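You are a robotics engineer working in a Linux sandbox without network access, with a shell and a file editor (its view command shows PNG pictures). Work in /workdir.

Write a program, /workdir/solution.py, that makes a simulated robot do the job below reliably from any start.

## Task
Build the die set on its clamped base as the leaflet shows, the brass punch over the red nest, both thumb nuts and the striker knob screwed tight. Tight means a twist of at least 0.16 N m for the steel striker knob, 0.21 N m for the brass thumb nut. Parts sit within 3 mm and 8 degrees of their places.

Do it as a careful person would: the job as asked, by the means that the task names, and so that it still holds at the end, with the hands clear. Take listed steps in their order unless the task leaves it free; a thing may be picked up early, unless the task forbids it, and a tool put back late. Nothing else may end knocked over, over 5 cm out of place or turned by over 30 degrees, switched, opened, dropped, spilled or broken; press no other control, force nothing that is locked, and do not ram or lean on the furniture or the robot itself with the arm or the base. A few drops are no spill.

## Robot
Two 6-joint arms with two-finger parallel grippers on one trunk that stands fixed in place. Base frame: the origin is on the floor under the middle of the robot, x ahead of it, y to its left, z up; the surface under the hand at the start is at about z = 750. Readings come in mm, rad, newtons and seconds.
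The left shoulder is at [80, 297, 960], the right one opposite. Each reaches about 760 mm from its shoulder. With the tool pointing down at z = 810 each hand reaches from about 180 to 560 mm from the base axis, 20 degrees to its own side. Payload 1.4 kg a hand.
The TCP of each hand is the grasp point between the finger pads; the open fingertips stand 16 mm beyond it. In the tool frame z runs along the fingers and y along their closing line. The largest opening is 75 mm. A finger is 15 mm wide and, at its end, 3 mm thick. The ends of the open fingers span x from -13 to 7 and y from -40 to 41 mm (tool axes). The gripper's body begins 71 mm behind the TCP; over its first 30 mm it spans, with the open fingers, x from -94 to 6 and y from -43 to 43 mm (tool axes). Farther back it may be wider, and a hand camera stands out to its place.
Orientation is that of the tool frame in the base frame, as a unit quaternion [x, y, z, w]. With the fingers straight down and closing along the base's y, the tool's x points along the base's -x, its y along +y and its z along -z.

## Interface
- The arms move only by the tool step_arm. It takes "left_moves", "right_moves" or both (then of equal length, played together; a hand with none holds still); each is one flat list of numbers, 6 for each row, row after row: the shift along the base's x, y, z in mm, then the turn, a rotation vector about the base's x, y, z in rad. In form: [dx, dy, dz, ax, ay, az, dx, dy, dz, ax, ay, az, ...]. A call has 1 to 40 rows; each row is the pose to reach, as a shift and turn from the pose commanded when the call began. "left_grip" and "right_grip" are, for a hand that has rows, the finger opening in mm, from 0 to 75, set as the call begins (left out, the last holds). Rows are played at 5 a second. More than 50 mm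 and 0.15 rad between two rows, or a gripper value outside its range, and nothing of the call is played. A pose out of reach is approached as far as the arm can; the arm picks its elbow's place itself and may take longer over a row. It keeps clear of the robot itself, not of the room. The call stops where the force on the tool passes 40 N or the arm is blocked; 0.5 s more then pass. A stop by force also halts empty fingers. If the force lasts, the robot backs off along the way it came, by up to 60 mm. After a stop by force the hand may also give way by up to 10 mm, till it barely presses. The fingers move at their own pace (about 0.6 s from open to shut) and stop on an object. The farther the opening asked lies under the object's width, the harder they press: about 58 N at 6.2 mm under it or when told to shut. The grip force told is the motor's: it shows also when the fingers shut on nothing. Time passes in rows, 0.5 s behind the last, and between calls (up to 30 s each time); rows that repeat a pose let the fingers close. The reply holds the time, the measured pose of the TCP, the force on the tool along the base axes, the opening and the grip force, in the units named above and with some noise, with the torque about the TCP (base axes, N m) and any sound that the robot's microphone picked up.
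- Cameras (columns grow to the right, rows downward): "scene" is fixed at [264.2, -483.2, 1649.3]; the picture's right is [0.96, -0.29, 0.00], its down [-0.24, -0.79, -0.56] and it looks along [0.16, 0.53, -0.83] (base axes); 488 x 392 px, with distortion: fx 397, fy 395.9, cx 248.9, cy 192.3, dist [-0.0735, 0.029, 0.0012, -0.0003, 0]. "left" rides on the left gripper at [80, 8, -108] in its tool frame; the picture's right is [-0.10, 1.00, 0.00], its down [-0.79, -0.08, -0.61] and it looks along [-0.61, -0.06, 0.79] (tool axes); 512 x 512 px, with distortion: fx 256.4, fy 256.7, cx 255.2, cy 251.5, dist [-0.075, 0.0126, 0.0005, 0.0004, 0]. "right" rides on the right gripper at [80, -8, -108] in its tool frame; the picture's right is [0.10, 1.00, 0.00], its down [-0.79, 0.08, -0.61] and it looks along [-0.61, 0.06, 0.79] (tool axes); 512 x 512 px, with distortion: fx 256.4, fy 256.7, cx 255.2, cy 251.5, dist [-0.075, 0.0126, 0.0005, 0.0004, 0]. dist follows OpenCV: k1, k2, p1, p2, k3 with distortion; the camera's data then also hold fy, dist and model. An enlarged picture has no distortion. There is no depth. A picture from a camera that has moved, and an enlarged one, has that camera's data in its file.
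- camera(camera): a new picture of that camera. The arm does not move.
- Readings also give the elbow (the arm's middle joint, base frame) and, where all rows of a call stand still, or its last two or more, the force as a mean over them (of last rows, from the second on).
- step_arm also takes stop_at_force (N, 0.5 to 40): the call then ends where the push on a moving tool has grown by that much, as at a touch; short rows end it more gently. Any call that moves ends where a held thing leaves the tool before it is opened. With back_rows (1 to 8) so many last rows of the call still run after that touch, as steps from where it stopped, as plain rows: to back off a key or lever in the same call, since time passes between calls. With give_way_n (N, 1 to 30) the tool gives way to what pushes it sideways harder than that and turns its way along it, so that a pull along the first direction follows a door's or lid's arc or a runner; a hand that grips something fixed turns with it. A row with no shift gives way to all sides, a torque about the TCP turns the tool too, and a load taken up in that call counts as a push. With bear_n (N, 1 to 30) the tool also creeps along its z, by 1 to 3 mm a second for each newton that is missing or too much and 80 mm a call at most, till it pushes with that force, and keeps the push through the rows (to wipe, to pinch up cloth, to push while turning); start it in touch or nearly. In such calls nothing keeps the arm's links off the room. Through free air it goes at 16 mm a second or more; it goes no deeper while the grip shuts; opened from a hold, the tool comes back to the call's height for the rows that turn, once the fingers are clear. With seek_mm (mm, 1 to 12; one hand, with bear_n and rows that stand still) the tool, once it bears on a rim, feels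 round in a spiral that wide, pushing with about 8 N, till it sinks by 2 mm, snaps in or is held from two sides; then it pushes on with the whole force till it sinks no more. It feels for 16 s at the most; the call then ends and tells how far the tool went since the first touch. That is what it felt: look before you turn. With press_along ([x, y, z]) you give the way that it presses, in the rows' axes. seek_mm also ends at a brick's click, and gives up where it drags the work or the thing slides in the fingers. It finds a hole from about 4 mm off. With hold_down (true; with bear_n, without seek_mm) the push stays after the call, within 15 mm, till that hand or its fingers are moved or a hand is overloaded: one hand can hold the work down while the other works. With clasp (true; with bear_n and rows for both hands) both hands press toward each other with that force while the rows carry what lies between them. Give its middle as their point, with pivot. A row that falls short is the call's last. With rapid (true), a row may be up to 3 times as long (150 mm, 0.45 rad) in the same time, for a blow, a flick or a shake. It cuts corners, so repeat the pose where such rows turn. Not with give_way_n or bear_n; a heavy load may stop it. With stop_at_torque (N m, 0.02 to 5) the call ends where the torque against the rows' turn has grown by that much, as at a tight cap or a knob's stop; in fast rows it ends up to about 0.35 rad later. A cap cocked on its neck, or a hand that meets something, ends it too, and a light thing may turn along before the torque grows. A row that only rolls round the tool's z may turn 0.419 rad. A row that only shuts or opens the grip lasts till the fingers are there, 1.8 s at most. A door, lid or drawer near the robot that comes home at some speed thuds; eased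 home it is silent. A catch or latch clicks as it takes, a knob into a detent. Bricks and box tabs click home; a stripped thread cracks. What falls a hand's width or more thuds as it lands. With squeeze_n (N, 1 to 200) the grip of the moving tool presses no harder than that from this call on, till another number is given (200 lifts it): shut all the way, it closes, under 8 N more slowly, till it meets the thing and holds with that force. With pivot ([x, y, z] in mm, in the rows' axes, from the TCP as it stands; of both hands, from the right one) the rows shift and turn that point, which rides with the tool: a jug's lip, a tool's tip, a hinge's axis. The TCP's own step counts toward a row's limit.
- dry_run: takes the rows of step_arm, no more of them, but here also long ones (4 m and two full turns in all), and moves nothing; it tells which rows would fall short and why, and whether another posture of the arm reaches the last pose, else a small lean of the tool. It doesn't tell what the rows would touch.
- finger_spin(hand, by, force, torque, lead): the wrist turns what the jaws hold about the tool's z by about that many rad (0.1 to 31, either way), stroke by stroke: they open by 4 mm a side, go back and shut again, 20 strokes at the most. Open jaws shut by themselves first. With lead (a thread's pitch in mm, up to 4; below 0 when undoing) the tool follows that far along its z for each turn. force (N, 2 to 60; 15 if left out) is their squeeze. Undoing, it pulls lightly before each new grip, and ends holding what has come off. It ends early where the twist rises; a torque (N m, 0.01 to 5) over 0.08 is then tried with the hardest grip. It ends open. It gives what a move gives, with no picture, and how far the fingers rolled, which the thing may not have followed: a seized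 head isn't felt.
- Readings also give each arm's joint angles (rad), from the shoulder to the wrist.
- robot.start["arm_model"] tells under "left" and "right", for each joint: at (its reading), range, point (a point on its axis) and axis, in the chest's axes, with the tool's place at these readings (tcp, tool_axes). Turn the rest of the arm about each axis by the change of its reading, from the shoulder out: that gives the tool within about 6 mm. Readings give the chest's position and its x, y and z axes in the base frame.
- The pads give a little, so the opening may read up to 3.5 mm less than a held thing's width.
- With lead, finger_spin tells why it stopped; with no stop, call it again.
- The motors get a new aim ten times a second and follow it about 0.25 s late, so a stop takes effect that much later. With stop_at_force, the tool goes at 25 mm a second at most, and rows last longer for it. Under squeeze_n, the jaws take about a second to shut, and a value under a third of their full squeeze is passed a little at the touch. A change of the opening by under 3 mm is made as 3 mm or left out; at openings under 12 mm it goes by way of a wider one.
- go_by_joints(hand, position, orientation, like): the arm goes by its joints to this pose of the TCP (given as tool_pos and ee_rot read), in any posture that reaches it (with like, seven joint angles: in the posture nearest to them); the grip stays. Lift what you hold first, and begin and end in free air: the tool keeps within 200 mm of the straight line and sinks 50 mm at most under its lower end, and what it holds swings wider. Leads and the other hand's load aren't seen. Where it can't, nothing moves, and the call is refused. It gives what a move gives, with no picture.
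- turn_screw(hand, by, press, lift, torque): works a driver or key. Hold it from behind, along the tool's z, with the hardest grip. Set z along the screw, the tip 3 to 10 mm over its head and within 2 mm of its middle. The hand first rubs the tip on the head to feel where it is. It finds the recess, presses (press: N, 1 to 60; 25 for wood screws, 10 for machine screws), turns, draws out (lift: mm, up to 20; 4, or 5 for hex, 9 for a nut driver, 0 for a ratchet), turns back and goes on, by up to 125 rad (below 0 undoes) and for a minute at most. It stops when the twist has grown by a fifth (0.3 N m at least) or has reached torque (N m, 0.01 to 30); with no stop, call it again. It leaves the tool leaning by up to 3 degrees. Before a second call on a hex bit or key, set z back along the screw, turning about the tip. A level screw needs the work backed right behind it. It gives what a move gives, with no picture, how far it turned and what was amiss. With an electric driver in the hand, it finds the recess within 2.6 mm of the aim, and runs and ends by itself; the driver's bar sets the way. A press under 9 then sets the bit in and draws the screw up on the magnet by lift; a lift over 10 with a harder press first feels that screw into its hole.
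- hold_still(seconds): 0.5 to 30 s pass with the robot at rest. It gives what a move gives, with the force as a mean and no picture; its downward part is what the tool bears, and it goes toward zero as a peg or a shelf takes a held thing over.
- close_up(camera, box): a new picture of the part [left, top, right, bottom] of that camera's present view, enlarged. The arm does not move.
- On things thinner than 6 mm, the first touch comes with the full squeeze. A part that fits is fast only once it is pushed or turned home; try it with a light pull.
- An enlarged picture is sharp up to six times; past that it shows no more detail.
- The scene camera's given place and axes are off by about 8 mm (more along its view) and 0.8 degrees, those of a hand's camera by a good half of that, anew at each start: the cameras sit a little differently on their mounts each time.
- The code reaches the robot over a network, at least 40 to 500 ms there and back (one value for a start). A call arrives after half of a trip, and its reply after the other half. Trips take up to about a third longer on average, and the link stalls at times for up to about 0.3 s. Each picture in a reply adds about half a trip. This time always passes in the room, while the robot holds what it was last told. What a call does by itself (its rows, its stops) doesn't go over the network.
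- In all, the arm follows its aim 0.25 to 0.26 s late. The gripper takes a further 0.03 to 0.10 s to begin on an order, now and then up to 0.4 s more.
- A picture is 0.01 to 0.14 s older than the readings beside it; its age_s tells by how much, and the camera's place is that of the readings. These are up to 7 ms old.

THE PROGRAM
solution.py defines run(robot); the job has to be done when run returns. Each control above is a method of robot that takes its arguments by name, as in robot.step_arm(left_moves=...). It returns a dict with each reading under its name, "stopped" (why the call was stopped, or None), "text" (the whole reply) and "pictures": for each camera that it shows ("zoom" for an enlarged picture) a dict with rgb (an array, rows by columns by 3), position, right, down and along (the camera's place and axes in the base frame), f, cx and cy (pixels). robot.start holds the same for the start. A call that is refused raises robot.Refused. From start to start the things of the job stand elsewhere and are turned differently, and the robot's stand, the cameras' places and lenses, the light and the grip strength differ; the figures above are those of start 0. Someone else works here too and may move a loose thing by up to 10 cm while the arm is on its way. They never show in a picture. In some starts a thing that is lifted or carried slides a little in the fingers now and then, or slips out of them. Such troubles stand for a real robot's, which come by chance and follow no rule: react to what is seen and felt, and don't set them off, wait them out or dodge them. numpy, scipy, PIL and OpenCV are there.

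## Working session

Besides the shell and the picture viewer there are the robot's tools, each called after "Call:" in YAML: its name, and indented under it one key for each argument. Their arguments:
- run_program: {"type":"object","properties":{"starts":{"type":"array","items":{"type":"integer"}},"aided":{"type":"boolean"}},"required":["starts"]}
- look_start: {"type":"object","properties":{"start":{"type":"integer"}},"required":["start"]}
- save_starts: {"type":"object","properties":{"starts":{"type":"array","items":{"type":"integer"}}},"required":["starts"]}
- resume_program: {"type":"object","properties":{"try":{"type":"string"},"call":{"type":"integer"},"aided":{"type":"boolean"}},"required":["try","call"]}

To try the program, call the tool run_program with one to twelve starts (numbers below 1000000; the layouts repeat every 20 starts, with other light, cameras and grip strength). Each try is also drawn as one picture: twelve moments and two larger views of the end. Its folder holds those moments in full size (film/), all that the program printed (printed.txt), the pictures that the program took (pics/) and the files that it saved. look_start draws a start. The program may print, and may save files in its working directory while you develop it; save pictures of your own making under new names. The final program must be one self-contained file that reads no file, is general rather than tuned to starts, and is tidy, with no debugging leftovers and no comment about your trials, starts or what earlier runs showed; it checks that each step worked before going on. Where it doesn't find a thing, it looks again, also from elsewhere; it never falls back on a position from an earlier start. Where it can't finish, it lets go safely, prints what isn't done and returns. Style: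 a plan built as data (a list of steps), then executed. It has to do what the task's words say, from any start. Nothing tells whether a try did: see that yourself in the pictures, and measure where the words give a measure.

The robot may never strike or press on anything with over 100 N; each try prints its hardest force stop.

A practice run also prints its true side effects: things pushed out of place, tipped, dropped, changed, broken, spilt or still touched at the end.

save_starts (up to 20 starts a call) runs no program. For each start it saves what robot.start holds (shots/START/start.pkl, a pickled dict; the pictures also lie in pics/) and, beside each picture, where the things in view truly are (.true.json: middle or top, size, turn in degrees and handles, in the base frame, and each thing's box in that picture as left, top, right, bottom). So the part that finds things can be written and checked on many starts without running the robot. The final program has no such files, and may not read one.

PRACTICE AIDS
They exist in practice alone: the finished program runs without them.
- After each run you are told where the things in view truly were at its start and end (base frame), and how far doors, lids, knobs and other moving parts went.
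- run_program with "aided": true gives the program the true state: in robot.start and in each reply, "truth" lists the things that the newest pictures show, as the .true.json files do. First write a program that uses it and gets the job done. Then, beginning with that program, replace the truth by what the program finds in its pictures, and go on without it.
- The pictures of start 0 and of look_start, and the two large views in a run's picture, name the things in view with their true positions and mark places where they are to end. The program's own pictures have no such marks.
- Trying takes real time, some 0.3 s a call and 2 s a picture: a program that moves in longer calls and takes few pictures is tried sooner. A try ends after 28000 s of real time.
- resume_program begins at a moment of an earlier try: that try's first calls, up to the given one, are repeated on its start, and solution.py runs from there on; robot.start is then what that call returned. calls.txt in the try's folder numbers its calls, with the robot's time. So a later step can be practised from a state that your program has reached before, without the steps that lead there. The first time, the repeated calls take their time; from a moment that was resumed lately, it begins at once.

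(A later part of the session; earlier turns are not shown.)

```bash
cd /workdir && cat src/h_job.py
```

```text
# ---------------------------------------------------------------- finding things

SWEEP = [(450, 230), (470, 20), (610, 60), (450, -230), (470, -20), (610, -60),
         (600, -250), (340, -150), (450, -400), (600, 250), (340, 150), (450, 400)]
TWINS = [("red nest", "blue nest"), ("brass punch", "black punch")]  # alike in shape; the first has the warmer colour


class Job:
    """The arms and what is known about the work."""

    def __init__(self, robot):
        self.robot, self.arms = robot, [Arm(robot, "left"), Arm(robot, "right")]
        self.scene = Scene(self.arms, make_things())
        self.red_side = 0  # the sign of x, in the base's frame, of the pocket by the red dot
        self.last_seen = {}

    def other(self, arm):
        return self.arms[arm is self.arms[0]]

    def use(self, arm):
        """Get the other arm out of the way."""
        park(self.other(arm))
        return arm

    def nearer(self, place):
        return self.use(self.arms[int(place[1] < 0)])

    def lose(self, thing, place):
        self.last_seen[thing], thing.on = place[:2].copy(), None
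        self.scene.forget(thing)

    def holding(self, part):
        return next((arm for arm in self.arms if arm.held is part), None)


def find(job, things):
    """Look for things where they were last seen, from several sides, and then all over the table."""
    scene, views = job.scene, [(job.last_seen[t], aside) for t in things if t in job.last_seen for aside in (0, -45, 45)]
    for (x, y), aside in views + [(place, 0) for place in SWEEP]:
        missing = [thing for thing in things if thing.pose is None]
        if not missing:
            return
        arm = job.nearer((x, y))
        if not face(arm, np.array([x, y, TABLE]), aside):
            continue
        view = arm.view()
        for thing in missing:
            if thing.is_round:
                seen = [scene.make_out(arm, thing, place) for place in scene.strays(arm, thing, view)]
                any(study(job, thing, apply(pose, thing.middle)) for pose, _ in filter(None, seen))
            elif picture := scene.spot(arm, thing, view, (x, y)):
                read_colours(job, arm, thing, picture)
    if any(thing.pose is None for thing in things):
        raise Trouble("can't find the " + " or the ".join(thing.name for thing in things if thing.pose is None))


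def study(job, part, place):
    """Look at a round part from several sides, till two views agree on how it lies."""
    scene, arm = job.scene, job.nearer(place)
    for aside in (-40, 40, 0, -20, 20):
        if face(arm, place, aside, 210) and (seen := scene.make_out(arm, part, place)):
            pose, picture = seen
            if part.pose is not None and part.pose[:3, 2] @ pose[:3, 2] > 0.95 and scene.sight(arm, part, [picture]):
                return True
            scene.put(part, pose, 15, (8, 8, 0))
            scene.sight(arm, part, [picture], spotted=True)
            place = apply(part.pose, part.middle)
    scene.forget(part)
    return False


def read_colours(job, arm, holder, picture):
    """Tell the dots apart, and the parts that differ only in colour."""
    scene = job.scene
    if holder.dots:
        job.red_side = np.sign(max(holder.dots, key=lambda dot: warmth(arm, picture, apply(holder.pose, dot)))[0, 0])
    for warm, cold in ((scene[a], scene[b]) for a, b in TWINS):
        if warm.on is holder and cold.on is holder:
            if warmth(arm, picture, apply(warm.pose, warm.core())) < warmth(arm, picture, apply(cold.pose, cold.core())):
                for part, pose in ((warm, cold.pose), (cold, warm.pose)):
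                    scene.put(part, pose, (1, 1, 0.4), (0.3, 0.3, 0), holder)


def clear_hands(job):
    recover(job, True)
    for arm in job.arms:
        park(arm)


def find_all(job):
    clear_hands(job)
    find(job, [thing for thing in job.scene.things.values() if not thing.width])


def calibrate(job):
    """Each arm looks at the clamped base from three sides, which tells how its joints truly stand."""
    base = job.scene["base"]
    for arm in reversed(job.arms):
        job.use(arm)
        seen = [face(arm, apply(base.pose, UP * 50), aside, 265) and job.scene.look(arm, base) for aside in (-50, 0, 50)]
        if sum(seen) < 2:
            job.lose(base, base.pose[:3, 3])
            find(job, [base])
            raise Trouble(f"the {arm.side} camera doesn't show the base where it was seen")


# ---------------------------------------------------------------- picking

SQUEEZE = 70.0
TILTS = range(15, 56, 5)
MEETING = np.array([400.0, 0.0, 1010.0])  # where one hand passes a part to the other


def headings_of(part):
    return np.arange(-180, 180, 10) if part.is_round else np.array([0, 180])


def off_the_floor(part, grips):
    """Grips on a stray part, raised by up to 5 mm where the fingertips would touch what it lies on."""
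    poses, floor = part.pose @ np.array(grips), apply(part.pose, part.corners)[:, 2].min()
    if part.on is None:
        tips = np.vstack([solid.corners for solid in hand_solids(part.width + 14)[:2]])
        poses[:, 2, 3] += np.clip(floor + 2.5 - poses[:, 2, 3] - (poses[:, 2, :3] @ tips.T).min(1), 0, 5)
    return inv(part.pose) @ poses


def plan_grip(job, part, goal, gate):
    """The arm and the grip that suit both the place where a part is and the one where it goes.
    A part that has fallen over may be taken by its waist instead, to be handed over."""
    options = []

    def weigh(arm, grips, bonus):
        grips = off_the_floor(part, grips)
        here = ease(arm, job.scene, part.pose @ grips, 45, part.width + 14, [part])
        if np.isfinite(here.max()):
            options.append((here.max() + bonus(), arm, grips[here.argmax()]))

    for arm, tilt, bank in itertools.product(job.arms, TILTS, [0] if part.is_round else (0, 8, -8, 16, -16)):
        grips = np.array([grip_pose(part, heading, tilt, bank) for heading in headings_of(part)])
        weigh(arm, grips, lambda: ease_at_seat(arm, job.scene, part, goal @ grips, gate).max() - 0.04 * abs(tilt - 22) - 0.4 * abs(bank))
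    if part.is_round and lean_of(part.pose) > 20:
        for arm, tilt in itertools.product(job.arms, range(70, 311, 10)):
            weigh(arm, [waist_grip(part, heading, tilt) for heading in headings_of(part)],
                  lambda: 4 - 0.01 * abs(tilt - 195) - 0.25 * max(0, abs(tilt - 198) - 65))
    score, arm, grip = max(options, key=lambda option: option[0], default=(-np.inf, None, None))
    if score < -10:
        raise Trouble(f"no hand can take the {part.name} to its place")
    return arm, grip


def make_sure(job, arm, part, with_holder):
    """Look at a part before taking it: someone may have moved it, or its holder."""
    scene, holder = job.scene, part.on
    if with_holder and holder is not None and holder.colour == "wood":
        scene.loosen(holder, (3, 3, 0), (0, 0, 1.5))
        if not scene.look(arm, holder):
            job.lose(holder, holder.pose[:3, 3])
            raise Trouble(f"the {holder.name} isn't where it was")
    if not scene.look(arm, part):
        if not with_holder:
            make_sure(job, arm, part, True)
            return
        job.lose(part, part.pose[:3, 3])
        raise Trouble(f"the {part.name} isn't where it was")


def grasp(job, arm, part, grip):
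    """Come at a part, looking twice, and close the fingers on it."""
    away = UP if grip[2, 2] < -0.5 else -grip[:3, 2]
    outside = (part.corners @ away).max() - apply(grip, (FINGER_BACK, 0, FINGER_TIP)) @ away + 4
    make_sure(job, arm, part, True)
    arm.slide(part.pose @ shifted(grip, away * outside))
    make_sure(job, arm, part, False)
    arm.slide(part.pose @ grip, 25, free=False)
    if arm.stopped or (inv(part.pose) @ arm.tool() - grip)[:3, 3] @ away > 4:
        raise Trouble(f"the fingers met something on the way to the {part.name}")
    arm.set_fingers(0, squeeze_n=SQUEEZE)
    widths = [part.width, part.waist[1]] if part.is_round else [part.width]
    if not min(widths) - 5 < arm.width < max(widths) + 5:
        raise Trouble(f"the fingers didn't close on the {part.name}")
    arm.held, arm.grip = part, inv(arm.tool()) @ part.pose
    arm.grip[1, 3] += apply(inv(grip), part.middle)[1] - apply(arm.grip, part.middle)[1]
    part.pose = part.on = None


def pick(job, arm, part, grip):
    top = apply(part.pose, part.corners)[:, 2].max()
    go_over(arm, raised(arm, part.pose @ grip, max(HOVER, top + 12)), opening=part.width + 14)
    grasp(job, arm, part, grip)
    arm.slide(shifted(arm.tool(), UP * 36), 25, free=False)
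    see_held(job.scene, arm, [job.scene.picture(arm, part)])


def plan_meeting(job, giver, goal, gate):
    """A pose for a held part at which the other hand can take it the right way round, and that grip."""
    part, taker, options = giver.held, job.other(giver), []
    skin = apply(frame(MEETING) @ inv(giver.grip), np.vstack([solid.skin(4.0) for solid in hand_solids(giver.width)]))
    poses = np.array([frame(MEETING, R) for R in Rotation.random(6000, random_state=0).as_matrix() if R[:, 2] @ taker.outward > 0.35])
    room = np.min([giver.room(poses @ frame(UP * up) @ inv(giver.grip)) for up in (0, -60)], axis=0)
    poses, room = poses[room > 0.1], room[room > 0.1]
    for tilt in TILTS if len(poses) else ():
        grips = np.array([grip_pose(part, heading, tilt) for heading in headings_of(part)])
        there = ease_at_seat(taker, job.scene, part, goal @ grips, gate).max()
        free = np.min([clearance(frame(MEETING + UP * up) @ grips, part.width + 12, skin, 1.0) for up in (0, 15, 45, 90)], axis=0)
        for i in np.flatnonzero((free > 2) & (free > free.max() - 1.5) & (there > -4)):
            both = np.min([room] + [taker.room(poses @ shifted(grips[i], UP * up)) for up in (0, 110)], axis=0)
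            if both.max() > 0.1:
                options.append((there + 1.5 * min(free[i], 7) + 14 * min(both.max(), 0.4), poses[both.argmax()], grips[i]))
    if not options:
        raise Trouble(f"the {part.name} can't be put in place as it lies in the fingers")
    return max(options, key=lambda option: option[0])[1:]


def hand_over(job, giver, goal, gate):
    """Pass a part that lies the wrong way in one hand to the other."""
    part, taker = giver.held, job.other(giver)
    pose, grip = plan_meeting(job, giver, goal, gate)
    go_over(giver, frame((340, 0, 1000) + 250 * giver.outward, (pose @ inv(giver.grip))[:3, :3]))
    go_over(taker, pose @ shifted(grip, UP * 110), opening=part.width + 12)
    for up in (-60, 0):
        giver.slide(pose @ frame(UP * up) @ inv(giver.grip), 70)
    see_held(job.scene, giver, [job.scene.picture(giver, part)])
    job.scene.put(part, giver.tool() @ giver.grip, 7, (3, 3, 0))
    try:
        taker.slide(part.pose @ shifted(grip, UP * 50))
        grasp(job, taker, part, grip)
        giver.held = None
    finally:
        empty, away = (taker, pose[:3, 2]) if giver.held else (giver, -giver.tool()[:3, 2])
        part.pose = None
        empty.set_fingers(part.width + 14)
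        empty.slide(shifted(empty.tool(), 35 * away), 30, free=False)
        empty.slide(shifted(empty.tool(), 45 * away + 50 * empty.outward), 70, free=False)
    see_held(job.scene, job.use(taker), [job.scene.picture(taker, part)])
    return taker


# ---------------------------------------------------------------- placing

Seat = namedtuple("Seat", "onto x z gates")  # `gates` are the heights over the seat at which a part has to enter
AIMS = 12
THREAD, FIRST_TURN = 7.5, 30  # how far over its seat a part's thread begins, and the degrees that catch it


def seat_pose(job, seat):
    return frame((seat.x * job.red_side, 0, seat.z))


class Way:
    """The straight way down to a seat for the part in a hand."""

    def __init__(self, scene, arm, onto, seat):
        self.scene, self.arm, self.onto, self.seat = scene, arm, onto, seat
        self.aside, self.trim = np.zeros(3), np.zeros(3)  # where it aims, and what makes up for the arm's misses

    def goal(self, up, yaw=0.0):
        return self.onto.pose @ frame(UP * up + self.aside + self.trim) @ self.seat @ flat(0, 0, 0, yaw) @ inv(self.arm.grip)

    def miss(self):
        return (inv(self.onto.pose) @ self.arm.tool() @ self.arm.grip)[:3, 3] - self.seat[:3, 3]

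    def look(self, up):
        """Measure the part in the hand and what it goes onto, from one viewpoint."""
        scene, arm, part = self.scene, self.arm, self.arm.held
        for _ in range(3):
            if part.is_round:
                entry = apply(self.onto.pose @ self.seat, UP * max(0, up - 12))
                pictures = [scene.picture(arm, self.onto), scene.picture(arm, part, entry)]
            else:
                pictures = [scene.picture(arm, self.onto, apply(arm.tool() @ arm.grip, part.corners))]
            unseen = self.onto if see_held(scene, arm, pictures) else part
            if unseen is self.onto and scene.sight(arm, self.onto, pictures):
                return
            scene.shake(arm)
        raise Trouble(f"the {unseen.name} doesn't show where it should be")

    def aim(self, gate, attempt):
        """Come down to just above a gate. Later attempts aim aside, most along the line of sight."""
        self.aside = np.zeros(3)
        self.arm.slide(self.goal(gate + 6), 30, free=False)
        self.look(gate)
        across = self.onto.pose[:3, :3].T @ self.arm.tool()[:3, 1]
        radius, angle = 0.3 * max(0, attempt - 1), 2.4 * attempt
        self.aside = radius * (np.cos(angle) * np.cross(across, UP) + 0.4 * np.sin(angle) * across)
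        for up in (3.5, 2, 1.5, 1.5):
            self.arm.slide(self.goal(gate + up), 25, free=False)
            error = self.miss() - self.aside - UP * (gate + up)
            self.trim = np.clip(self.trim - 0.6 * error, -4, 4)
            if up < 3 and norm(error[:2]) < 0.7:
                break

    def down(self, up):
        """Lower the part; False if something holds it up."""
        done = self.arm.slide(self.goal(up), 25, free=False)
        lag, push = self.miss()[2] - up, self.arm.force[2] + self.arm.weight()
        return done and lag < 3.5 and (lag < 1.5 or push < 9)

    def enter(self, gate):
        """Aim, and feel whether the part goes in; if not, lift it and aim again."""
        for attempt in range(AIMS):
            self.aim(gate, attempt)
            if all(self.down(gate - depth) for depth in (1.5, 4, 8)):
                return
        raise Trouble(f"the {self.arm.held.name} doesn't go in")

    def catch(self):
        """Press the part onto its thread and turn it a little; True if it then stays under a light pull."""
        for yaws, up in (([0, 0, 0], -1), ([0, 0, 0], -4), (np.linspace(0, -FIRST_TURN, 7), -4)):
            self.arm.follow(self.arm.postures([self.goal(THREAD + up, yaw) for yaw in yaws]), free=False)
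        pressed = self.miss()[2]
        self.arm.slide(self.goal(pressed + 8.5, -FIRST_TURN), 20, free=False)
        caught = self.miss()[2] < pressed + 4
        if caught:
            self.arm.slide(self.goal(pressed + 1.5, -FIRST_TURN), 20, free=False)
        return caught


def approach(job, arm, seat, yaws=(0,)):
    """Bring the part over its seat, turned so that the hand has the most room, also for further `yaws`."""
    scene, part, onto = job.scene, arm.held, job.scene[seat.onto]
    turns = np.array([seat_pose(job, seat) @ flat(0, 0, 0, yaw) for yaw in headings_of(part)])
    poses = [onto.pose @ turns @ flat(0, 0, 0, yaw) @ inv(arm.grip) for yaw in yaws]
    scores = np.min([ease_at_seat(arm, scene, part, each, seat.gates[0]) for each in poses], axis=0)
    scores -= 8 * np.nan_to_num(np.abs(arm.postures(poses[0]) - arm.postures(poses[-1]))[:, :5].max(1))
    if scores.max() < -8:
        return approach(job, hand_over(job, arm, onto.pose @ turns[0], seat.gates[0]), seat, yaws)
    way = Way(scene, arm, onto, turns[scores.argmax()])
    go_over(arm, shifted(way.goal(seat.gates[0] + 14), onto.pose[:3, 1] * (0 if part.is_round else -45)))
    way.look(seat.gates[0])
    if not part.is_round:
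        arm.slide(way.goal(seat.gates[0] + 10), 50)
    return way


def let_go(arm):
    width, arm.held = arm.width, None
    arm.set_fingers(width + 10)
    arm.slide(shifted(arm.tool(), UP * 30), 30, free=False)


def release(way, up):
    """Let go of the part, which is about `up` over its seat."""
    part, pose = way.arm.held, way.onto.pose @ frame(way.seat[:3, 3] + UP * up)
    way.scene.put(part, pose, (0.5, 0.5, 2), (1, 1, 0 if part.is_round else 0.5), way.onto)
    let_go(way.arm)


def set_down(job, arm):
    """Put what a hand holds on a free spot of the table, standing or lying."""
    scene, part, base = job.scene, arm.held, job.scene["base"]
    tilt = min(range(-30, 46), key=lambda t: abs(wrap(lean_of(tool_axes(0, t) @ arm.grip[:3, :3]), 90)))
    low = np.vstack([hand_corners(arm.width + 10), apply(arm.grip, part.corners)]) @ tool_axes(0, tilt)[2]
    poses = np.array([frame((x, 0, TABLE - low.min()) + y * arm.outward, tool_axes(heading, tilt))
                      for x in range(340, 581, 40) for y in range(0, 321, 40) for heading in range(-90, 91, 45)])
    points = scene.points()
    free = [norm((points - apply(T @ arm.grip, part.middle))[:, :2], axis=1).min() - part.radius for T in poses]
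    pose = poses[np.argmax(ease(arm, scene, poses, 45, arm.width + 10, []) + 0.5 * np.minimum(free, 30))]
    way = Way(scene, job.use(arm), base, inv(base.pose) @ pose @ arm.grip)
    go_over(arm, way.goal(20))
    all(way.down(up) for up in (8, 4, 1, -2, -5))
    job.lose(part, pose[:3, 3])
    let_go(arm)


def measure(job, arm, part, seat):
    """How far a part is seen to stand from its seat, or None if it doesn't show there."""
    scene, onto = job.scene, job.scene[seat.onto]
    for aside in (None, 0, -50, 50):
        if aside is None or face(arm, part.pose[:3, 3], aside, 220):
            if scene.look(arm, onto) and scene.look(arm, part):
                return (inv(onto.pose) @ part.pose)[:3, 3] - seat_pose(job, seat)[:3, 3]
    return None


def fell_in_place(job, part, goal, onto):
    """Whether a part that was lost near its seat shows there from two sides."""
    if part.on is not None or norm(job.last_seen[part] - goal[:2, 3]) > 50:
        return False
    arm = job.nearer(goal[:3, 3])
    job.scene.put(part, goal, (1, 1, 5), (2, 2, 0 if part.is_round else 0.5), onto)
    if all(face(arm, goal[:3, 3], aside, 220) and job.scene.look(arm, part, spotted=True) for aside in (-30, 30)):
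        return True
    job.lose(part, goal[:3, 3])
    return False


def fetch(job, part, seat):
    """The arm that holds a part, after finding and picking it if need be."""
    arm, onto = job.holding(part), job.scene[seat.onto]
    if arm is None:
        if part.pose is None and not fell_in_place(job, part, onto.pose @ seat_pose(job, seat), onto):
            find(job, [part.on or part])
        arm, grip = plan_grip(job, part, onto.pose @ seat_pose(job, seat), seat.gates[0])
        pick(job, job.use(arm), part, grip)
    return arm


def put_in(job, name, seat):
    part = job.scene[name]
    way = approach(job, fetch(job, part, seat), seat)
    for gate in seat.gates:
        way.enter(gate)
    for up in (2.5, -1, -3):
        if not way.down(up):
            break
    if way.miss()[2] > min(8, seat.gates[-1] / 2):
        raise Trouble(f"the {name} sticks above its place")
    release(way, 0)
    miss = measure(job, way.arm, part, seat)
    if miss is None:
        job.lose(part, part.pose[:3, 3])
    if miss is None or norm(miss) > 2.8:
        raise Trouble(f"the {name} isn't in its place")


# ---------------------------------------------------------------- screwing

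PITCH, LONGEST_STROKE = 1.25, 170


def free_span(arm, scene, part, pose, lift):
    """The widest range of turns about the part's axis, in degrees, that leaves a tool pose reachable and clear."""
    angles = np.arange(-270, 271, 10)
    poses = np.array([about(part.pose[:3, 3], UP * np.radians(a)) @ pose for a in angles])
    postures = arm.postures(poses)
    good = np.minimum(arm.chain.room(postures), arm.room([shifted(T, UP * lift) for T in poses])) > 0.09
    good[1:] &= np.nan_to_num(np.abs(np.diff(postures, axis=0)).max(1)) < 0.5
    good[good] = clearance(poses[good], part.width + 10, scene.points([part])) > 3
    runs = [list(run) for ok, run in itertools.groupby(range(len(angles)), good.__getitem__) if ok]
    run = max(runs, key=len, default=[len(angles) // 2])
    middle, half = angles[run].mean(), min(np.ptp(angles[run]), LONGEST_STROKE) / 2
    return middle - half, middle + half


def swing_round(arm, axis, pose, start, end, rate, sink=0.0, **options):
    """Turn a tool pose about an upright axis at `rate` degrees a second, sinking by some mm a turn."""
    angles = np.linspace(start, end, max(2, int(np.ceil(abs(end - start) * 5 / rate))) + 1)[1:]
    poses = [shifted(about(axis, UP * np.radians(a)) @ pose, UP * sink * (a - start) / 360) for a in angles]
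    return arm.follow(arm.postures(poses), free=False, **options)


def start_thread(job, name, seat):
    """Set a threaded part onto its thread, and turn it till that has caught."""
    part, gate = job.scene[name], seat.gates[0]
    way = approach(job, fetch(job, part, seat), seat, (0, -FIRST_TURN))
    for attempt in range(AIMS):
        way.aim(gate, attempt)
        if all(way.down(up) for up in np.arange(gate - 1.5, THREAD, -2.5)) and way.catch():
            break
    else:
        raise Trouble(f"the {name} doesn't take its thread")
    release(way, THREAD)
    miss = measure(job, way.arm, part, seat)
    if miss is None:
        job.lose(part, part.pose[:3, 3])
    if miss is None or norm(miss[:2]) > 1.5 or lean_of(part.pose) > 5:
        raise Trouble(f"the {name} doesn't stand on its thread")


def tighten(job, name, seat, torque):
    """Turn a part down stroke by stroke till it stops, and then takes well over `torque` twice running."""
    scene, part, onto = job.scene, job.scene[name], job.scene[seat.onto]

    def axis():
        return apply(onto.pose, seat_pose(job, seat)[:3, 3])

    def hold(tilt, angle=0.0, up=0.0):
        return frame(axis() + UP * (height + up)) @ grip_pose(part, angle, tilt)

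    height = np.clip(part.pose[2, 3] - axis()[2], 0, THREAD)
    options = [(free_span(arm, scene, part, hold(tilt), 4), tilt, arm) for arm in job.arms for tilt in range(15, 41, 5)]
    (low, high), tilt, arm = max(options, key=lambda o: o[0][1] - o[0][0] - 1.5 * abs(o[1] - 20))
    middle = at = (low + high) / 2
    opening, stops = part.width + 10, 0
    go_over(job.use(arm), hold(tilt, at, part.height + 3), opening=opening)
    if measure(job, arm, part, seat) is None:
        raise Trouble(f"the {name} doesn't show on its thread")
    arm.slide(hold(tilt, at, part.height + 3))
    arm.slide(hold(tilt, at), 25, free=False)
    for stroke in range(40):
        start = high - 15 * stops
        swing_round(arm, axis(), hold(tilt), at, start, 50, opening=opening)
        if stroke % 6 == 0:
            scene.look(arm, onto)
            arm.slide(hold(tilt, start), 25, free=False)
        arm.set_fingers(0, squeeze_n=SQUEEZE if stops else 30)
        if abs(arm.width - part.width) > 5:
            raise Trouble(f"the fingers didn't close on the {name}")
        rate, limit = (10, 1.7 * torque) if stops else (30 if height < 1.5 else 45, torque)
        through = swing_round(arm, axis(), hold(tilt), start, low, rate, PITCH, stop_at_torque=limit)
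        at = start + np.degrees(turn_of(arm.tool()[:3, :3] @ hold(tilt, start)[:3, :3].T)[2])
        arm.set_fingers(opening)
        height = max(0.0, height - PITCH * (start - at) / 360)
        scene.put(part, onto.pose @ seat_pose(job, seat) @ frame(UP * height), (0.3, 0.3, 1.5), 0.3, onto)
        stops = 0 if through else 1 if start - at > 35 else stops + 1
        if stops == 3:
            break
    swing_round(arm, axis(), hold(tilt), at, middle, 40, opening=opening + 4)
    arm.slide(shifted(arm.tool(), UP * 25), 30, free=False)
    miss = measure(job, arm, part, seat)
    if stops < 3 or miss is None or miss[2] > 2:
        raise Trouble(f"the {name} doesn't come tight on its seat")
```

```bash
cd /workdir && cat src/g_skills.py src/i_plan.py src/c_things.py
```

```text
# ---------------------------------------------------------------- moving about and looking

SAFE = TABLE + STUD_TIP + 14  # the hand travels above this height
HOVER = TABLE + 80  # and above this one it is clear of all loose things


def grip_pose(part, heading, tilt, bank=0.0):
    """The tool's pose in a part's frame: the fingers' lowest corner comes down to the part's `hold`."""
    R, t = tool_axes(heading, tilt, bank), np.radians(tilt)
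    rise = (FINGER_TIP - PAD[2]) * np.cos(t) + (FINGER_BACK - PAD[0]) * np.sin(t)
    return frame(UP * (part.hold + rise) - R @ PAD, R)


def waist_grip(part, heading, tilt):
    R = tool_axes(heading, tilt)
    return frame(UP * part.waist[0] - R @ PAD, R)


def lowest(arm, poses):
    points = hand_corners(75)
    if arm.held is not None:
        points = np.vstack([points, apply(arm.grip, arm.held.corners)])
    return min(apply(T, points)[:, 2].min() for T in poses)


def raised(arm, pose, height):
    """The pose lifted till the hand is above a height, and drawn toward the shoulder if reach calls for it."""
    pose = shifted(pose, UP * max(0.0, height - lowest(arm, [pose])))
    back = unit((arm.chain.points[0] - pose[:3, 3]) * (1, 1, 0))
    options = np.array([shifted(pose, back * d) for d in range(0, 160, 8)])
    return options[np.argmax(arm.room(options) > 0.06)]


def go_over(arm, goal, opening=None):
    """Rise, travel over everything, and come down to a pose."""
    for extra in (0, 15, 30, 60):
        start, end = raised(arm, arm.tool(), SAFE + extra), raised(arm, goal, SAFE + extra)
        if lowest(arm, arm.chain.forward(np.linspace(*arm.chain.inverse([start, end]), 12))[0]) > SAFE - 4:
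            break
    if gap(start, arm.tool())[0] > 3:
        arm.slide(start, 120)
    arm.travel(arm.postures(end)[0], 0.7 if arm.held else 1.0, opening=opening)
    if gap(end, goal)[0] > 1:
        arm.slide(goal, 90)


def park(arm):
    pose = frame((300, 0, 1000) + 350 * arm.outward, tool_axes(0, 20))
    if gap(arm.tool(), pose)[0] > 45:
        go_over(arm, pose)


def face(arm, target, aside=0.0, distance=330.0):
    """Go where the camera has a point in the part of its view that the fingers leave free; False if out of reach."""
    x, y, _ = target - arm.chain.points[0]
    axes = [tool_axes(np.degrees(np.arctan2(y, x)) + aside, tilt) for tilt in range(15 if aside else 5, 50, 5)]
    poses = [frame(target - R @ apply(arm.mount, unit([0, -0.42, 1]) * distance), R) for R in axes]
    poses = [shifted(T, UP * max(0.0, SAFE - lowest(arm, [T]))) for T in poses]
    within = arm.room(poses) > 0.12
    if within.any():
        go_over(arm, poses[within.argmax()], opening=75)
        if not arm.knows_mount:
            find_fingers(arm)
    return within.any()


def find_fingers(arm):
    """Measure how the camera sits on the hand."""
    shapes = finger_outline(arm.width)
    picture = arm.picture(apply(inv(arm.mount), shapes[0].points), margin=25)
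    found = fit([picture], inv(arm.mount), shapes, modes(inv(arm.mount), 4.0, 0.15))
    if found.share > 0.6:
        arm.mount, arm.knows_mount = inv(found.pose), True


def warmth(arm, picture, points):
    """How much more red than blue a picture shows at some points."""
    return np.median(picture.sample(picture.project(apply(inv(arm.camera()), points)), picture.chroma).sum(1))


def ease(arm, scene, poses, lift, opening, but):
    """How well each tool pose suits: within reach and clear of things, also on the way up."""
    poses = np.array(poses)
    room = np.minimum(arm.room(poses), arm.room([shifted(T, UP * lift) for T in poses]))
    score, within = np.full(len(poses), -np.inf), room > 0.07
    points = scene.points(but)
    clear = np.min([clearance(frame(UP * up) @ poses[within], opening, points) for up in (0, 25, 50)], axis=0)
    score[within] = np.minimum(clear, 7) + 3 * np.minimum(clear - 1, 0) + 14 * np.minimum(room[within], 0.3)
    return score


def ease_at_seat(arm, scene, part, poses, gate):
    """The same for tool poses that hold a part in its seat; it may fall the last few millimetres."""
    return ease(arm, scene, frame(UP * 3) @ poses, gate + 13, part.width + 6, [part])


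def see_held(scene, arm, pictures):
    """Measure how the part lies in the fingers: it can slide between the pads, and turn.
    Its distance from the camera shows poorly, so that is kept unless the part has clearly moved."""
    part, tool, best = arm.held, inv(arm.mount), None
    for shift, angle in ((2.0, 1.0), (6.0, 8.0), (6.0, 35.0)):
        doubt = modes(tool @ frame(PAD), (shift, 0.3, shift), (0.3, angle, 0.3))
        found = fit(pictures, tool @ arm.grip, part.shapes, doubt, scene.screens(arm, part))
        if best is None or found.share > best.share + 0.07:
            best = found
        if best.share > 0.62:
            break
    if best.share < GOOD_SHARE:
        return False
    before, now = (apply(X, UP * 0.7 * part.height) for X in (tool @ arm.grip, best.pose))
    kept = part.is_round and norm(np.cross(unit(now), before)) < 1.5
    arm.grip = arm.mount @ shifted(best.pose, kept * unit(now) * (norm(before) - norm(now)))
    return True
# ---------------------------------------------------------------- the plan

Step = namedtuple("Step", "words skill arguments")

RED, BLUE, ONE_POST, OTHER_POST = POCKET_X, -POCKET_X, POST_X, -POST_X  # along the base, toward the red dot
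NUT_TORQUE, KNOB_TORQUE = 0.21, 0.16
FIRST_NUT, SECOND_NUT = Seat("base", ONE_POST, 118, (16,)), Seat("base", OTHER_POST, 118, (16,))
KNOB = Seat("green plate", 0, 2, (8,))

PLAN = [
    Step("find the base and the parts", find_all, ()),
    Step("take the measure of the arms", calibrate, ()),
    Step("red nest in the pocket by the red dot", put_in, ("red nest", Seat("base", RED, 10, (8,)))),
    Step("blue nest in the pocket by the blue dot", put_in, ("blue nest", Seat("base", BLUE, 10, (8,)))),
    Step("first spring on its post", put_in, ("first spring", Seat("base", ONE_POST, 18, (116, 98)))),
    Step("second spring on its post", put_in, ("second spring", Seat("base", OTHER_POST, 18, (116, 98)))),
    Step("first bush on its spring", put_in, ("first bush", Seat("base", ONE_POST, 78, (56, 38)))),
    Step("second bush on its spring", put_in, ("second bush", Seat("base", OTHER_POST, 78, (56, 38)))),
    Step("silver plate on the bushes", put_in, ("silver plate", Seat("base", 0, 86, (48, 22)))),
    Step("brass punch over the red nest", put_in, ("brass punch", Seat("silver plate", RED, -16, (28,)))),
    Step("black punch over the blue nest", put_in, ("black punch", Seat("silver plate", BLUE, -16, (28,)))),
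    Step("green plate on the posts", put_in, ("green plate", Seat("base", 0, 108, (26, 8)))),
    Step("first thumb nut on its post", start_thread, ("first nut", FIRST_NUT)),
    Step("first thumb nut tight", tighten, ("first nut", FIRST_NUT, NUT_TORQUE)),
    Step("second thumb nut on its post", start_thread, ("second nut", SECOND_NUT)),
    Step("second thumb nut tight", tighten, ("second nut", SECOND_NUT, NUT_TORQUE)),
    Step("striker knob in the green plate", start_thread, ("knob", KNOB)),
    Step("striker knob tight", tighten, ("knob", KNOB, KNOB_TORQUE)),
]
ATTEMPTS = 8


def recover(job, start_afresh):
    """After a trouble: note what has left the fingers, and open empty hands."""
    for arm in job.arms:
        if arm.held is not None and arm.width < SHUT:
            job.lose(arm.held, arm.tool()[:3, 3])
            arm.held = None
        if arm.held is None and arm.opening == 0:
            arm.set_fingers(arm.width + 12)
        if arm.held is not None and start_afresh:
            set_down(job, arm)


def carry_out(job, step):
    """Try a step till it works. If the same trouble comes twice running, the part is set down and taken anew."""
    troubles = []
    while len(troubles) < ATTEMPTS:
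        try:
            if troubles:
                recover(job, troubles[-1] in troubles[-2:-1])
            step.skill(job, *step.arguments)
            return True
        except (Trouble, job.robot.Refused) as trouble:
            print(f"{step.words}: {trouble}")
            troubles.append(str(trouble))
    return False


def run(robot):
    job = Job(robot)
    left = list(itertools.dropwhile(lambda step: carry_out(job, step), PLAN))
    carry_out(job, Step("hands clear", clear_hands, ()))
    print("Not done: " + "; ".join(step.words for step in left) if left else "The die set is built.")
# ---------------------------------------------------------------- the things of the job (mm)

TABLE = 750.0
BASE_TOP = 18.0
POST_X, POCKET_X, POCKET_DEPTH = 64.0, 23.0, 8.0
SHOULDER, STUD_TIP = BASE_TOP + 98.0, BASE_TOP + 116.0


class Thing:
    """A rigid thing. Its frame lies in the middle of its foot, z up; `pose` is None until it is found."""

    def __init__(self, name, colour, shapes, width=0.0, hold=0.0, waist=None, mass=0.05):
        self.name, self.colour, self.shapes, self.mass = name, colour, shapes, mass
        self.width, self.hold = width, hold  # across what, and from which height up, the fingers take it
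        self.waist = waist  # the height and width at which a round part is taken when it has fallen over
        self.is_round = waist is not None
        self.solids = [solid for shape in shapes for solid in shape.solids]
        self.corners = np.vstack([solid.corners for solid in self.solids])
        self.skin = np.vstack([solid.skin(6.0) for solid in self.solids])
        self.height = self.corners[:, 2].max()
        self.middle = UP * self.height / 2
        self.radius = norm(self.corners - self.middle, axis=1).max()
        self.pose = self.on = self.seat = None  # also what carries it, and its pose on that
        self.dots, self.two_ended = [], False

    def core(self):
        """Points inside the thing, which show its colour from any side."""
        if self.is_round:
            return np.vstack([circle(3) * 0.25 * self.width + UP * (self.hold + s * (self.height - self.hold)) for s in (0.3, 0.9)])
        x, y, z = self.solids[0].corners.max(0)
        return np.array(box_corners(np.linspace(8 - x, x - 8, 7), np.linspace(8 - y, y - 8, int(y / 16) + 1), [z]))

    def halo(self):
        """Points just beside the thing."""
        x, y, z = self.solids[0].corners.max(0)
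        out = circle(20) / np.abs(circle(20)).max(1, keepdims=True) * (x + 9, y + 9, 0)
        return np.vstack([out[::2], out[1::2] + UP * z])


def post(x):
    return [Lathe([(5, BASE_TOP), (5, SHOULDER - 0.8), (4.2, SHOULDER)], x=x, step=3.0),
            Lathe([(4, SHOULDER), (4, STUD_TIP - 2.8), (3, STUD_TIP)], creases=(2,), x=x, step=1.2)]


def make_base():
    shapes = [Block((-87.8, 87.8), (-45.8, 37.7), (0, BASE_TOP), foot=False)]
    for s in (-1, 1):
        shapes += post(s * POST_X)
        shapes += [Ring(s * POCKET_X, -32, BASE_TOP, 7), Ring(s * POCKET_X, 0, BASE_TOP, 17.3),
                   Block(sorted((s * 81.4, s * 111.7)), (-15.6, 7.6), (BASE_TOP, BASE_TOP + 4.8), foot=False),
                   Obstacle(box_corners(sorted((s * 88, s * 111.5)), (-15.5, 7.5), (0, BASE_TOP)))]
    base = Thing("base", "grey", shapes)
    base.dots = [circle(3) * 2 + (s * POCKET_X, -32, BASE_TOP) for s in (-1, 1)]
    return base


def make_rest():
    rails = [Block(sorted((s * 38, s * 50)), (-75, 75), (4.8, 16), foot=False) for s in (-1, 1)]
    return Thing("plate rest", "wood", [Block((-70, 70), (-75, 75), (0, 4.8), foot=False)] + rails)


def make_board():
    pegs = [Obstacle(box_corners((x - 4, x + 4), (60, 68), (8, 24))) for x in (-58, 0)]
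    return Thing("peg board", "wood", [Block((-88, 88), (-95, 95), (0, 8), foot=False)] + pegs)


def make_nest(name):
    shapes = [Lathe([(15, 0), (15.95, 1), (15.95, 24)], creases=(0, 2)), Ring(0, 0, 24, 12.45)]
    return Thing(name, "paint", shapes, width=32, hold=11.0, waist=(9, 32))


def make_spring(name):
    shapes = [Lathe([(10.7, 0), (10.7, 60)], creases=(0, 1)), Ring(0, 0, 60, 5.5), Ring(0, 0, 0, 5.5, -1)]
    spring = Thing(name, "gold", shapes, width=22, hold=42.0, waist=(18, 22))
    spring.two_ended = True
    return spring


def make_bush(name):
    profile = [(12, 0), (12, 8), (9, 8), (9, 28.6), (7.8, 30.1)]
    shapes = [Lathe(profile, creases=(0, 1, 3, 4), step=1.5), Ring(0, 0, 30.1, 5.15), Ring(0, 0, 0, 5.15, -1)]
    return Thing(name, "gold", shapes, width=18, hold=13.0, waist=(4, 24))


def make_nut(name):
    profile = [(9, 0), (9, 5), (14.7, 5), (14.7, 15)]
    shapes = [Lathe(profile, creases=(0, 2, 3), step=1.5), Ring(0, 0, 15, 4.25), Ring(0, 0, 0, 4.25, -1)]
    return Thing(name, "gold", shapes, width=30, hold=3.0, waist=(9, 30))


def make_punch(name, colour):
    profile = [(4.5, 0), (6, 1.5), (6, 28.3), (9.55, 28.3), (9.55, 37.4), (8.95, 38)]
    return Thing(name, colour, [Lathe(profile, creases=(5,), step=1.5)], width=19, hold=29.5, waist=(12, 12))


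def make_knob(name):
    profile = [(3.1, 0), (3.1, 2), (4, 2), (4, 8.2), (14, 8.2), (14, 22.3), (12, 25), (6, 26.7), (1, 27)]
    return Thing(name, "grey", [Lathe(profile, creases=(4, 5, 6), step=1.5)], width=28, hold=10.5, waist=(14, 28))


def make_plate(name, colour, width, thickness, holes):
    shapes = [Block((-82, 82), (-width / 2, width / 2), (0, thickness), step=3.0)]
    shapes += [Ring(x, 0, thickness, r) for x, r in holes]
    return Thing(name, colour, shapes, width=width, hold=-2.0, mass=0.5)


def make_things():
    """The base, and the three holders with the parts that their pegs, holes and rails are made for."""
    board, block, rest = make_board(), Thing("punch block", "wood", [Block((-80, 80), (-22, 22), (0, 34))]), make_rest()
    silver = make_plate("silver plate", "grey", 40, 12, [(-64, 9.33), (64, 9.33), (-23, 6.34), (23, 6.34)])
    green = make_plate("green plate", "green", 34, 10, [(-64, 5.43), (64, 5.43), (0, 4.29)])
    places = [(make_nest("red nest"), board, (56, -60, 9)), (make_nest("blue nest"), board, (-56, -60, 9)),
              (make_spring("first spring"), board, (-58, 64, 9)), (make_spring("second spring"), board, (0, 64, 9)),
              (make_bush("first bush"), board, (58, 2, 9)), (make_bush("second bush"), board, (58, 62, 9)),
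              (make_nut("first nut"), board, (0, 2, 9)), (make_nut("second nut"), board, (-58, 2, 9)),
              (make_punch("brass punch", "gold"), block, (55, 0, 6)), (make_punch("black punch", "grey"), block, (-55, 0, 6)),
              (make_knob("knob"), block, (0, 0, 26)), (silver, rest, (0, -45, 16)), (green, rest, (0, 40, 16))]
    for part, holder, place in places:
        part.on, part.seat = holder, frame(place)
    return [make_base(), board, block, rest] + [part for part, _, _ in places]


def patches_of(thing, load):
    """The colours that a thing shows, with its load, and those that it doesn't show beside it."""
    parts = [(part.colour, apply(part.seat, part.core()), 1.0) for part in load]
    parts += [("paint", dot, 1.0) for dot in thing.dots]
    own = max(1.0, len(parts) / 3)
    return parts + [(thing.colour, thing.core(), own), (thing.colour, thing.halo(), -0.7 * own), ("table", thing.halo(), 0.5 * own)]


# ---------------------------------------------------------------- the hand (tool frame)

FINGER_TIP, FINGER_BACK = 16.0, 6.5
PAD = np.array([-1.5, 0.0, 10.0])


def nominal_mount(side):
    s = 1 if side == "left" else -1
    axes = [[-0.0979 * s, -0.7869, -0.6093], [0.9952, -0.0774 * s, -0.06 * s], [0.0, -0.6123, 0.7907]]
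    return frame((80, 7.85 * s, -107.8), turn(turn_of(np.array(axes))))


@functools.lru_cache(maxsize=None)
def hand_shapes(opening):
    """The fingers from their tips up, then the gripper's body."""
    sections = [(FINGER_TIP, -6, 3), (-9, -28, 8), (-37, -52, 22), (-50, -92, 34), (-60, -92, 34)]
    shapes = []
    for pair, s in itertools.product(zip(sections, sections[1:]), (-1, 1)):
        shapes.append(Obstacle([corner for z, x, thickness in pair for corner in
                                box_corners((x, FINGER_BACK), (s * opening / 2, s * (opening / 2 + thickness)), [z])]))
    return shapes + [Obstacle(box_corners((-92, FINGER_BACK), (-47, 47), (-84, -58))),
                     Obstacle(box_corners((-90, -14), (-30, 30), (-260, -84)))]


CAMERA_SHAPES = [Obstacle(apply(frame((80, 0, -108), turn((0, -0.66, 0))), box_corners((-16, 16), (-25, 25), (-30, 2)))),
                 Obstacle(box_corners((-14, 64), (-12, 12), (-114, -102)))]


def hand_solids(opening):
    """The two fingertips, then the rest of the hand."""
    return [shape.solids[0] for shape in hand_shapes(round(opening)) + CAMERA_SHAPES]


def hand_corners(opening):
    return np.vstack([solid.corners for solid in hand_solids(opening)])


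def clearance(poses, opening, points, tips=6.0):
    """For each tool pose, how far the hand stays from the table and from some points, up to 12 mm.
    The fingertips have to come close, so their distance counts `tips` times."""
    solids, out = hand_solids(opening), []
    for T in poses:
        P = apply(inv(T), points)
        P = P[(P[:, 2] < FINGER_TIP + 12) & (np.abs(P[:, 1]) < 90) & (np.abs(P[:, 0]) < 125)]
        near = [P[(np.abs(P - solid.middle) < solid.half + 12).all(1)] for solid in solids]
        distances = np.array([min(solid.distance(Q).min(initial=12), (solid.corners @ T[2, :3]).min() + T[2, 3] - TABLE)
                              for solid, Q in zip(solids, near)])
        out.append(min(tips * distances[:2].min(), distances[2:].min()))
    return np.array(out)


def finger_outline(opening):
    """The fingers' edges as the hand's own camera sees them."""
    edges = [((2.68, 3.98, 12), (2.74, 7.69, -9)), ((2.95, 10.49, -16), (2.88, 19.76, -38)), ((4.3, 0.7, 16), (4.3, 2, 16))]
    if opening >= 40:
        edges += [((-15.24, -0.06, 12), (-52.2, 2.09, -30)), ((-4, 0, 18.2), (3, 0, 18.2))]
    edges = np.array(edges) + (3.3, opening / 2, -4.3)
    return [Lines(np.vstack([edges, edges * (1, -1, 1)]), step=1.6)]
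```

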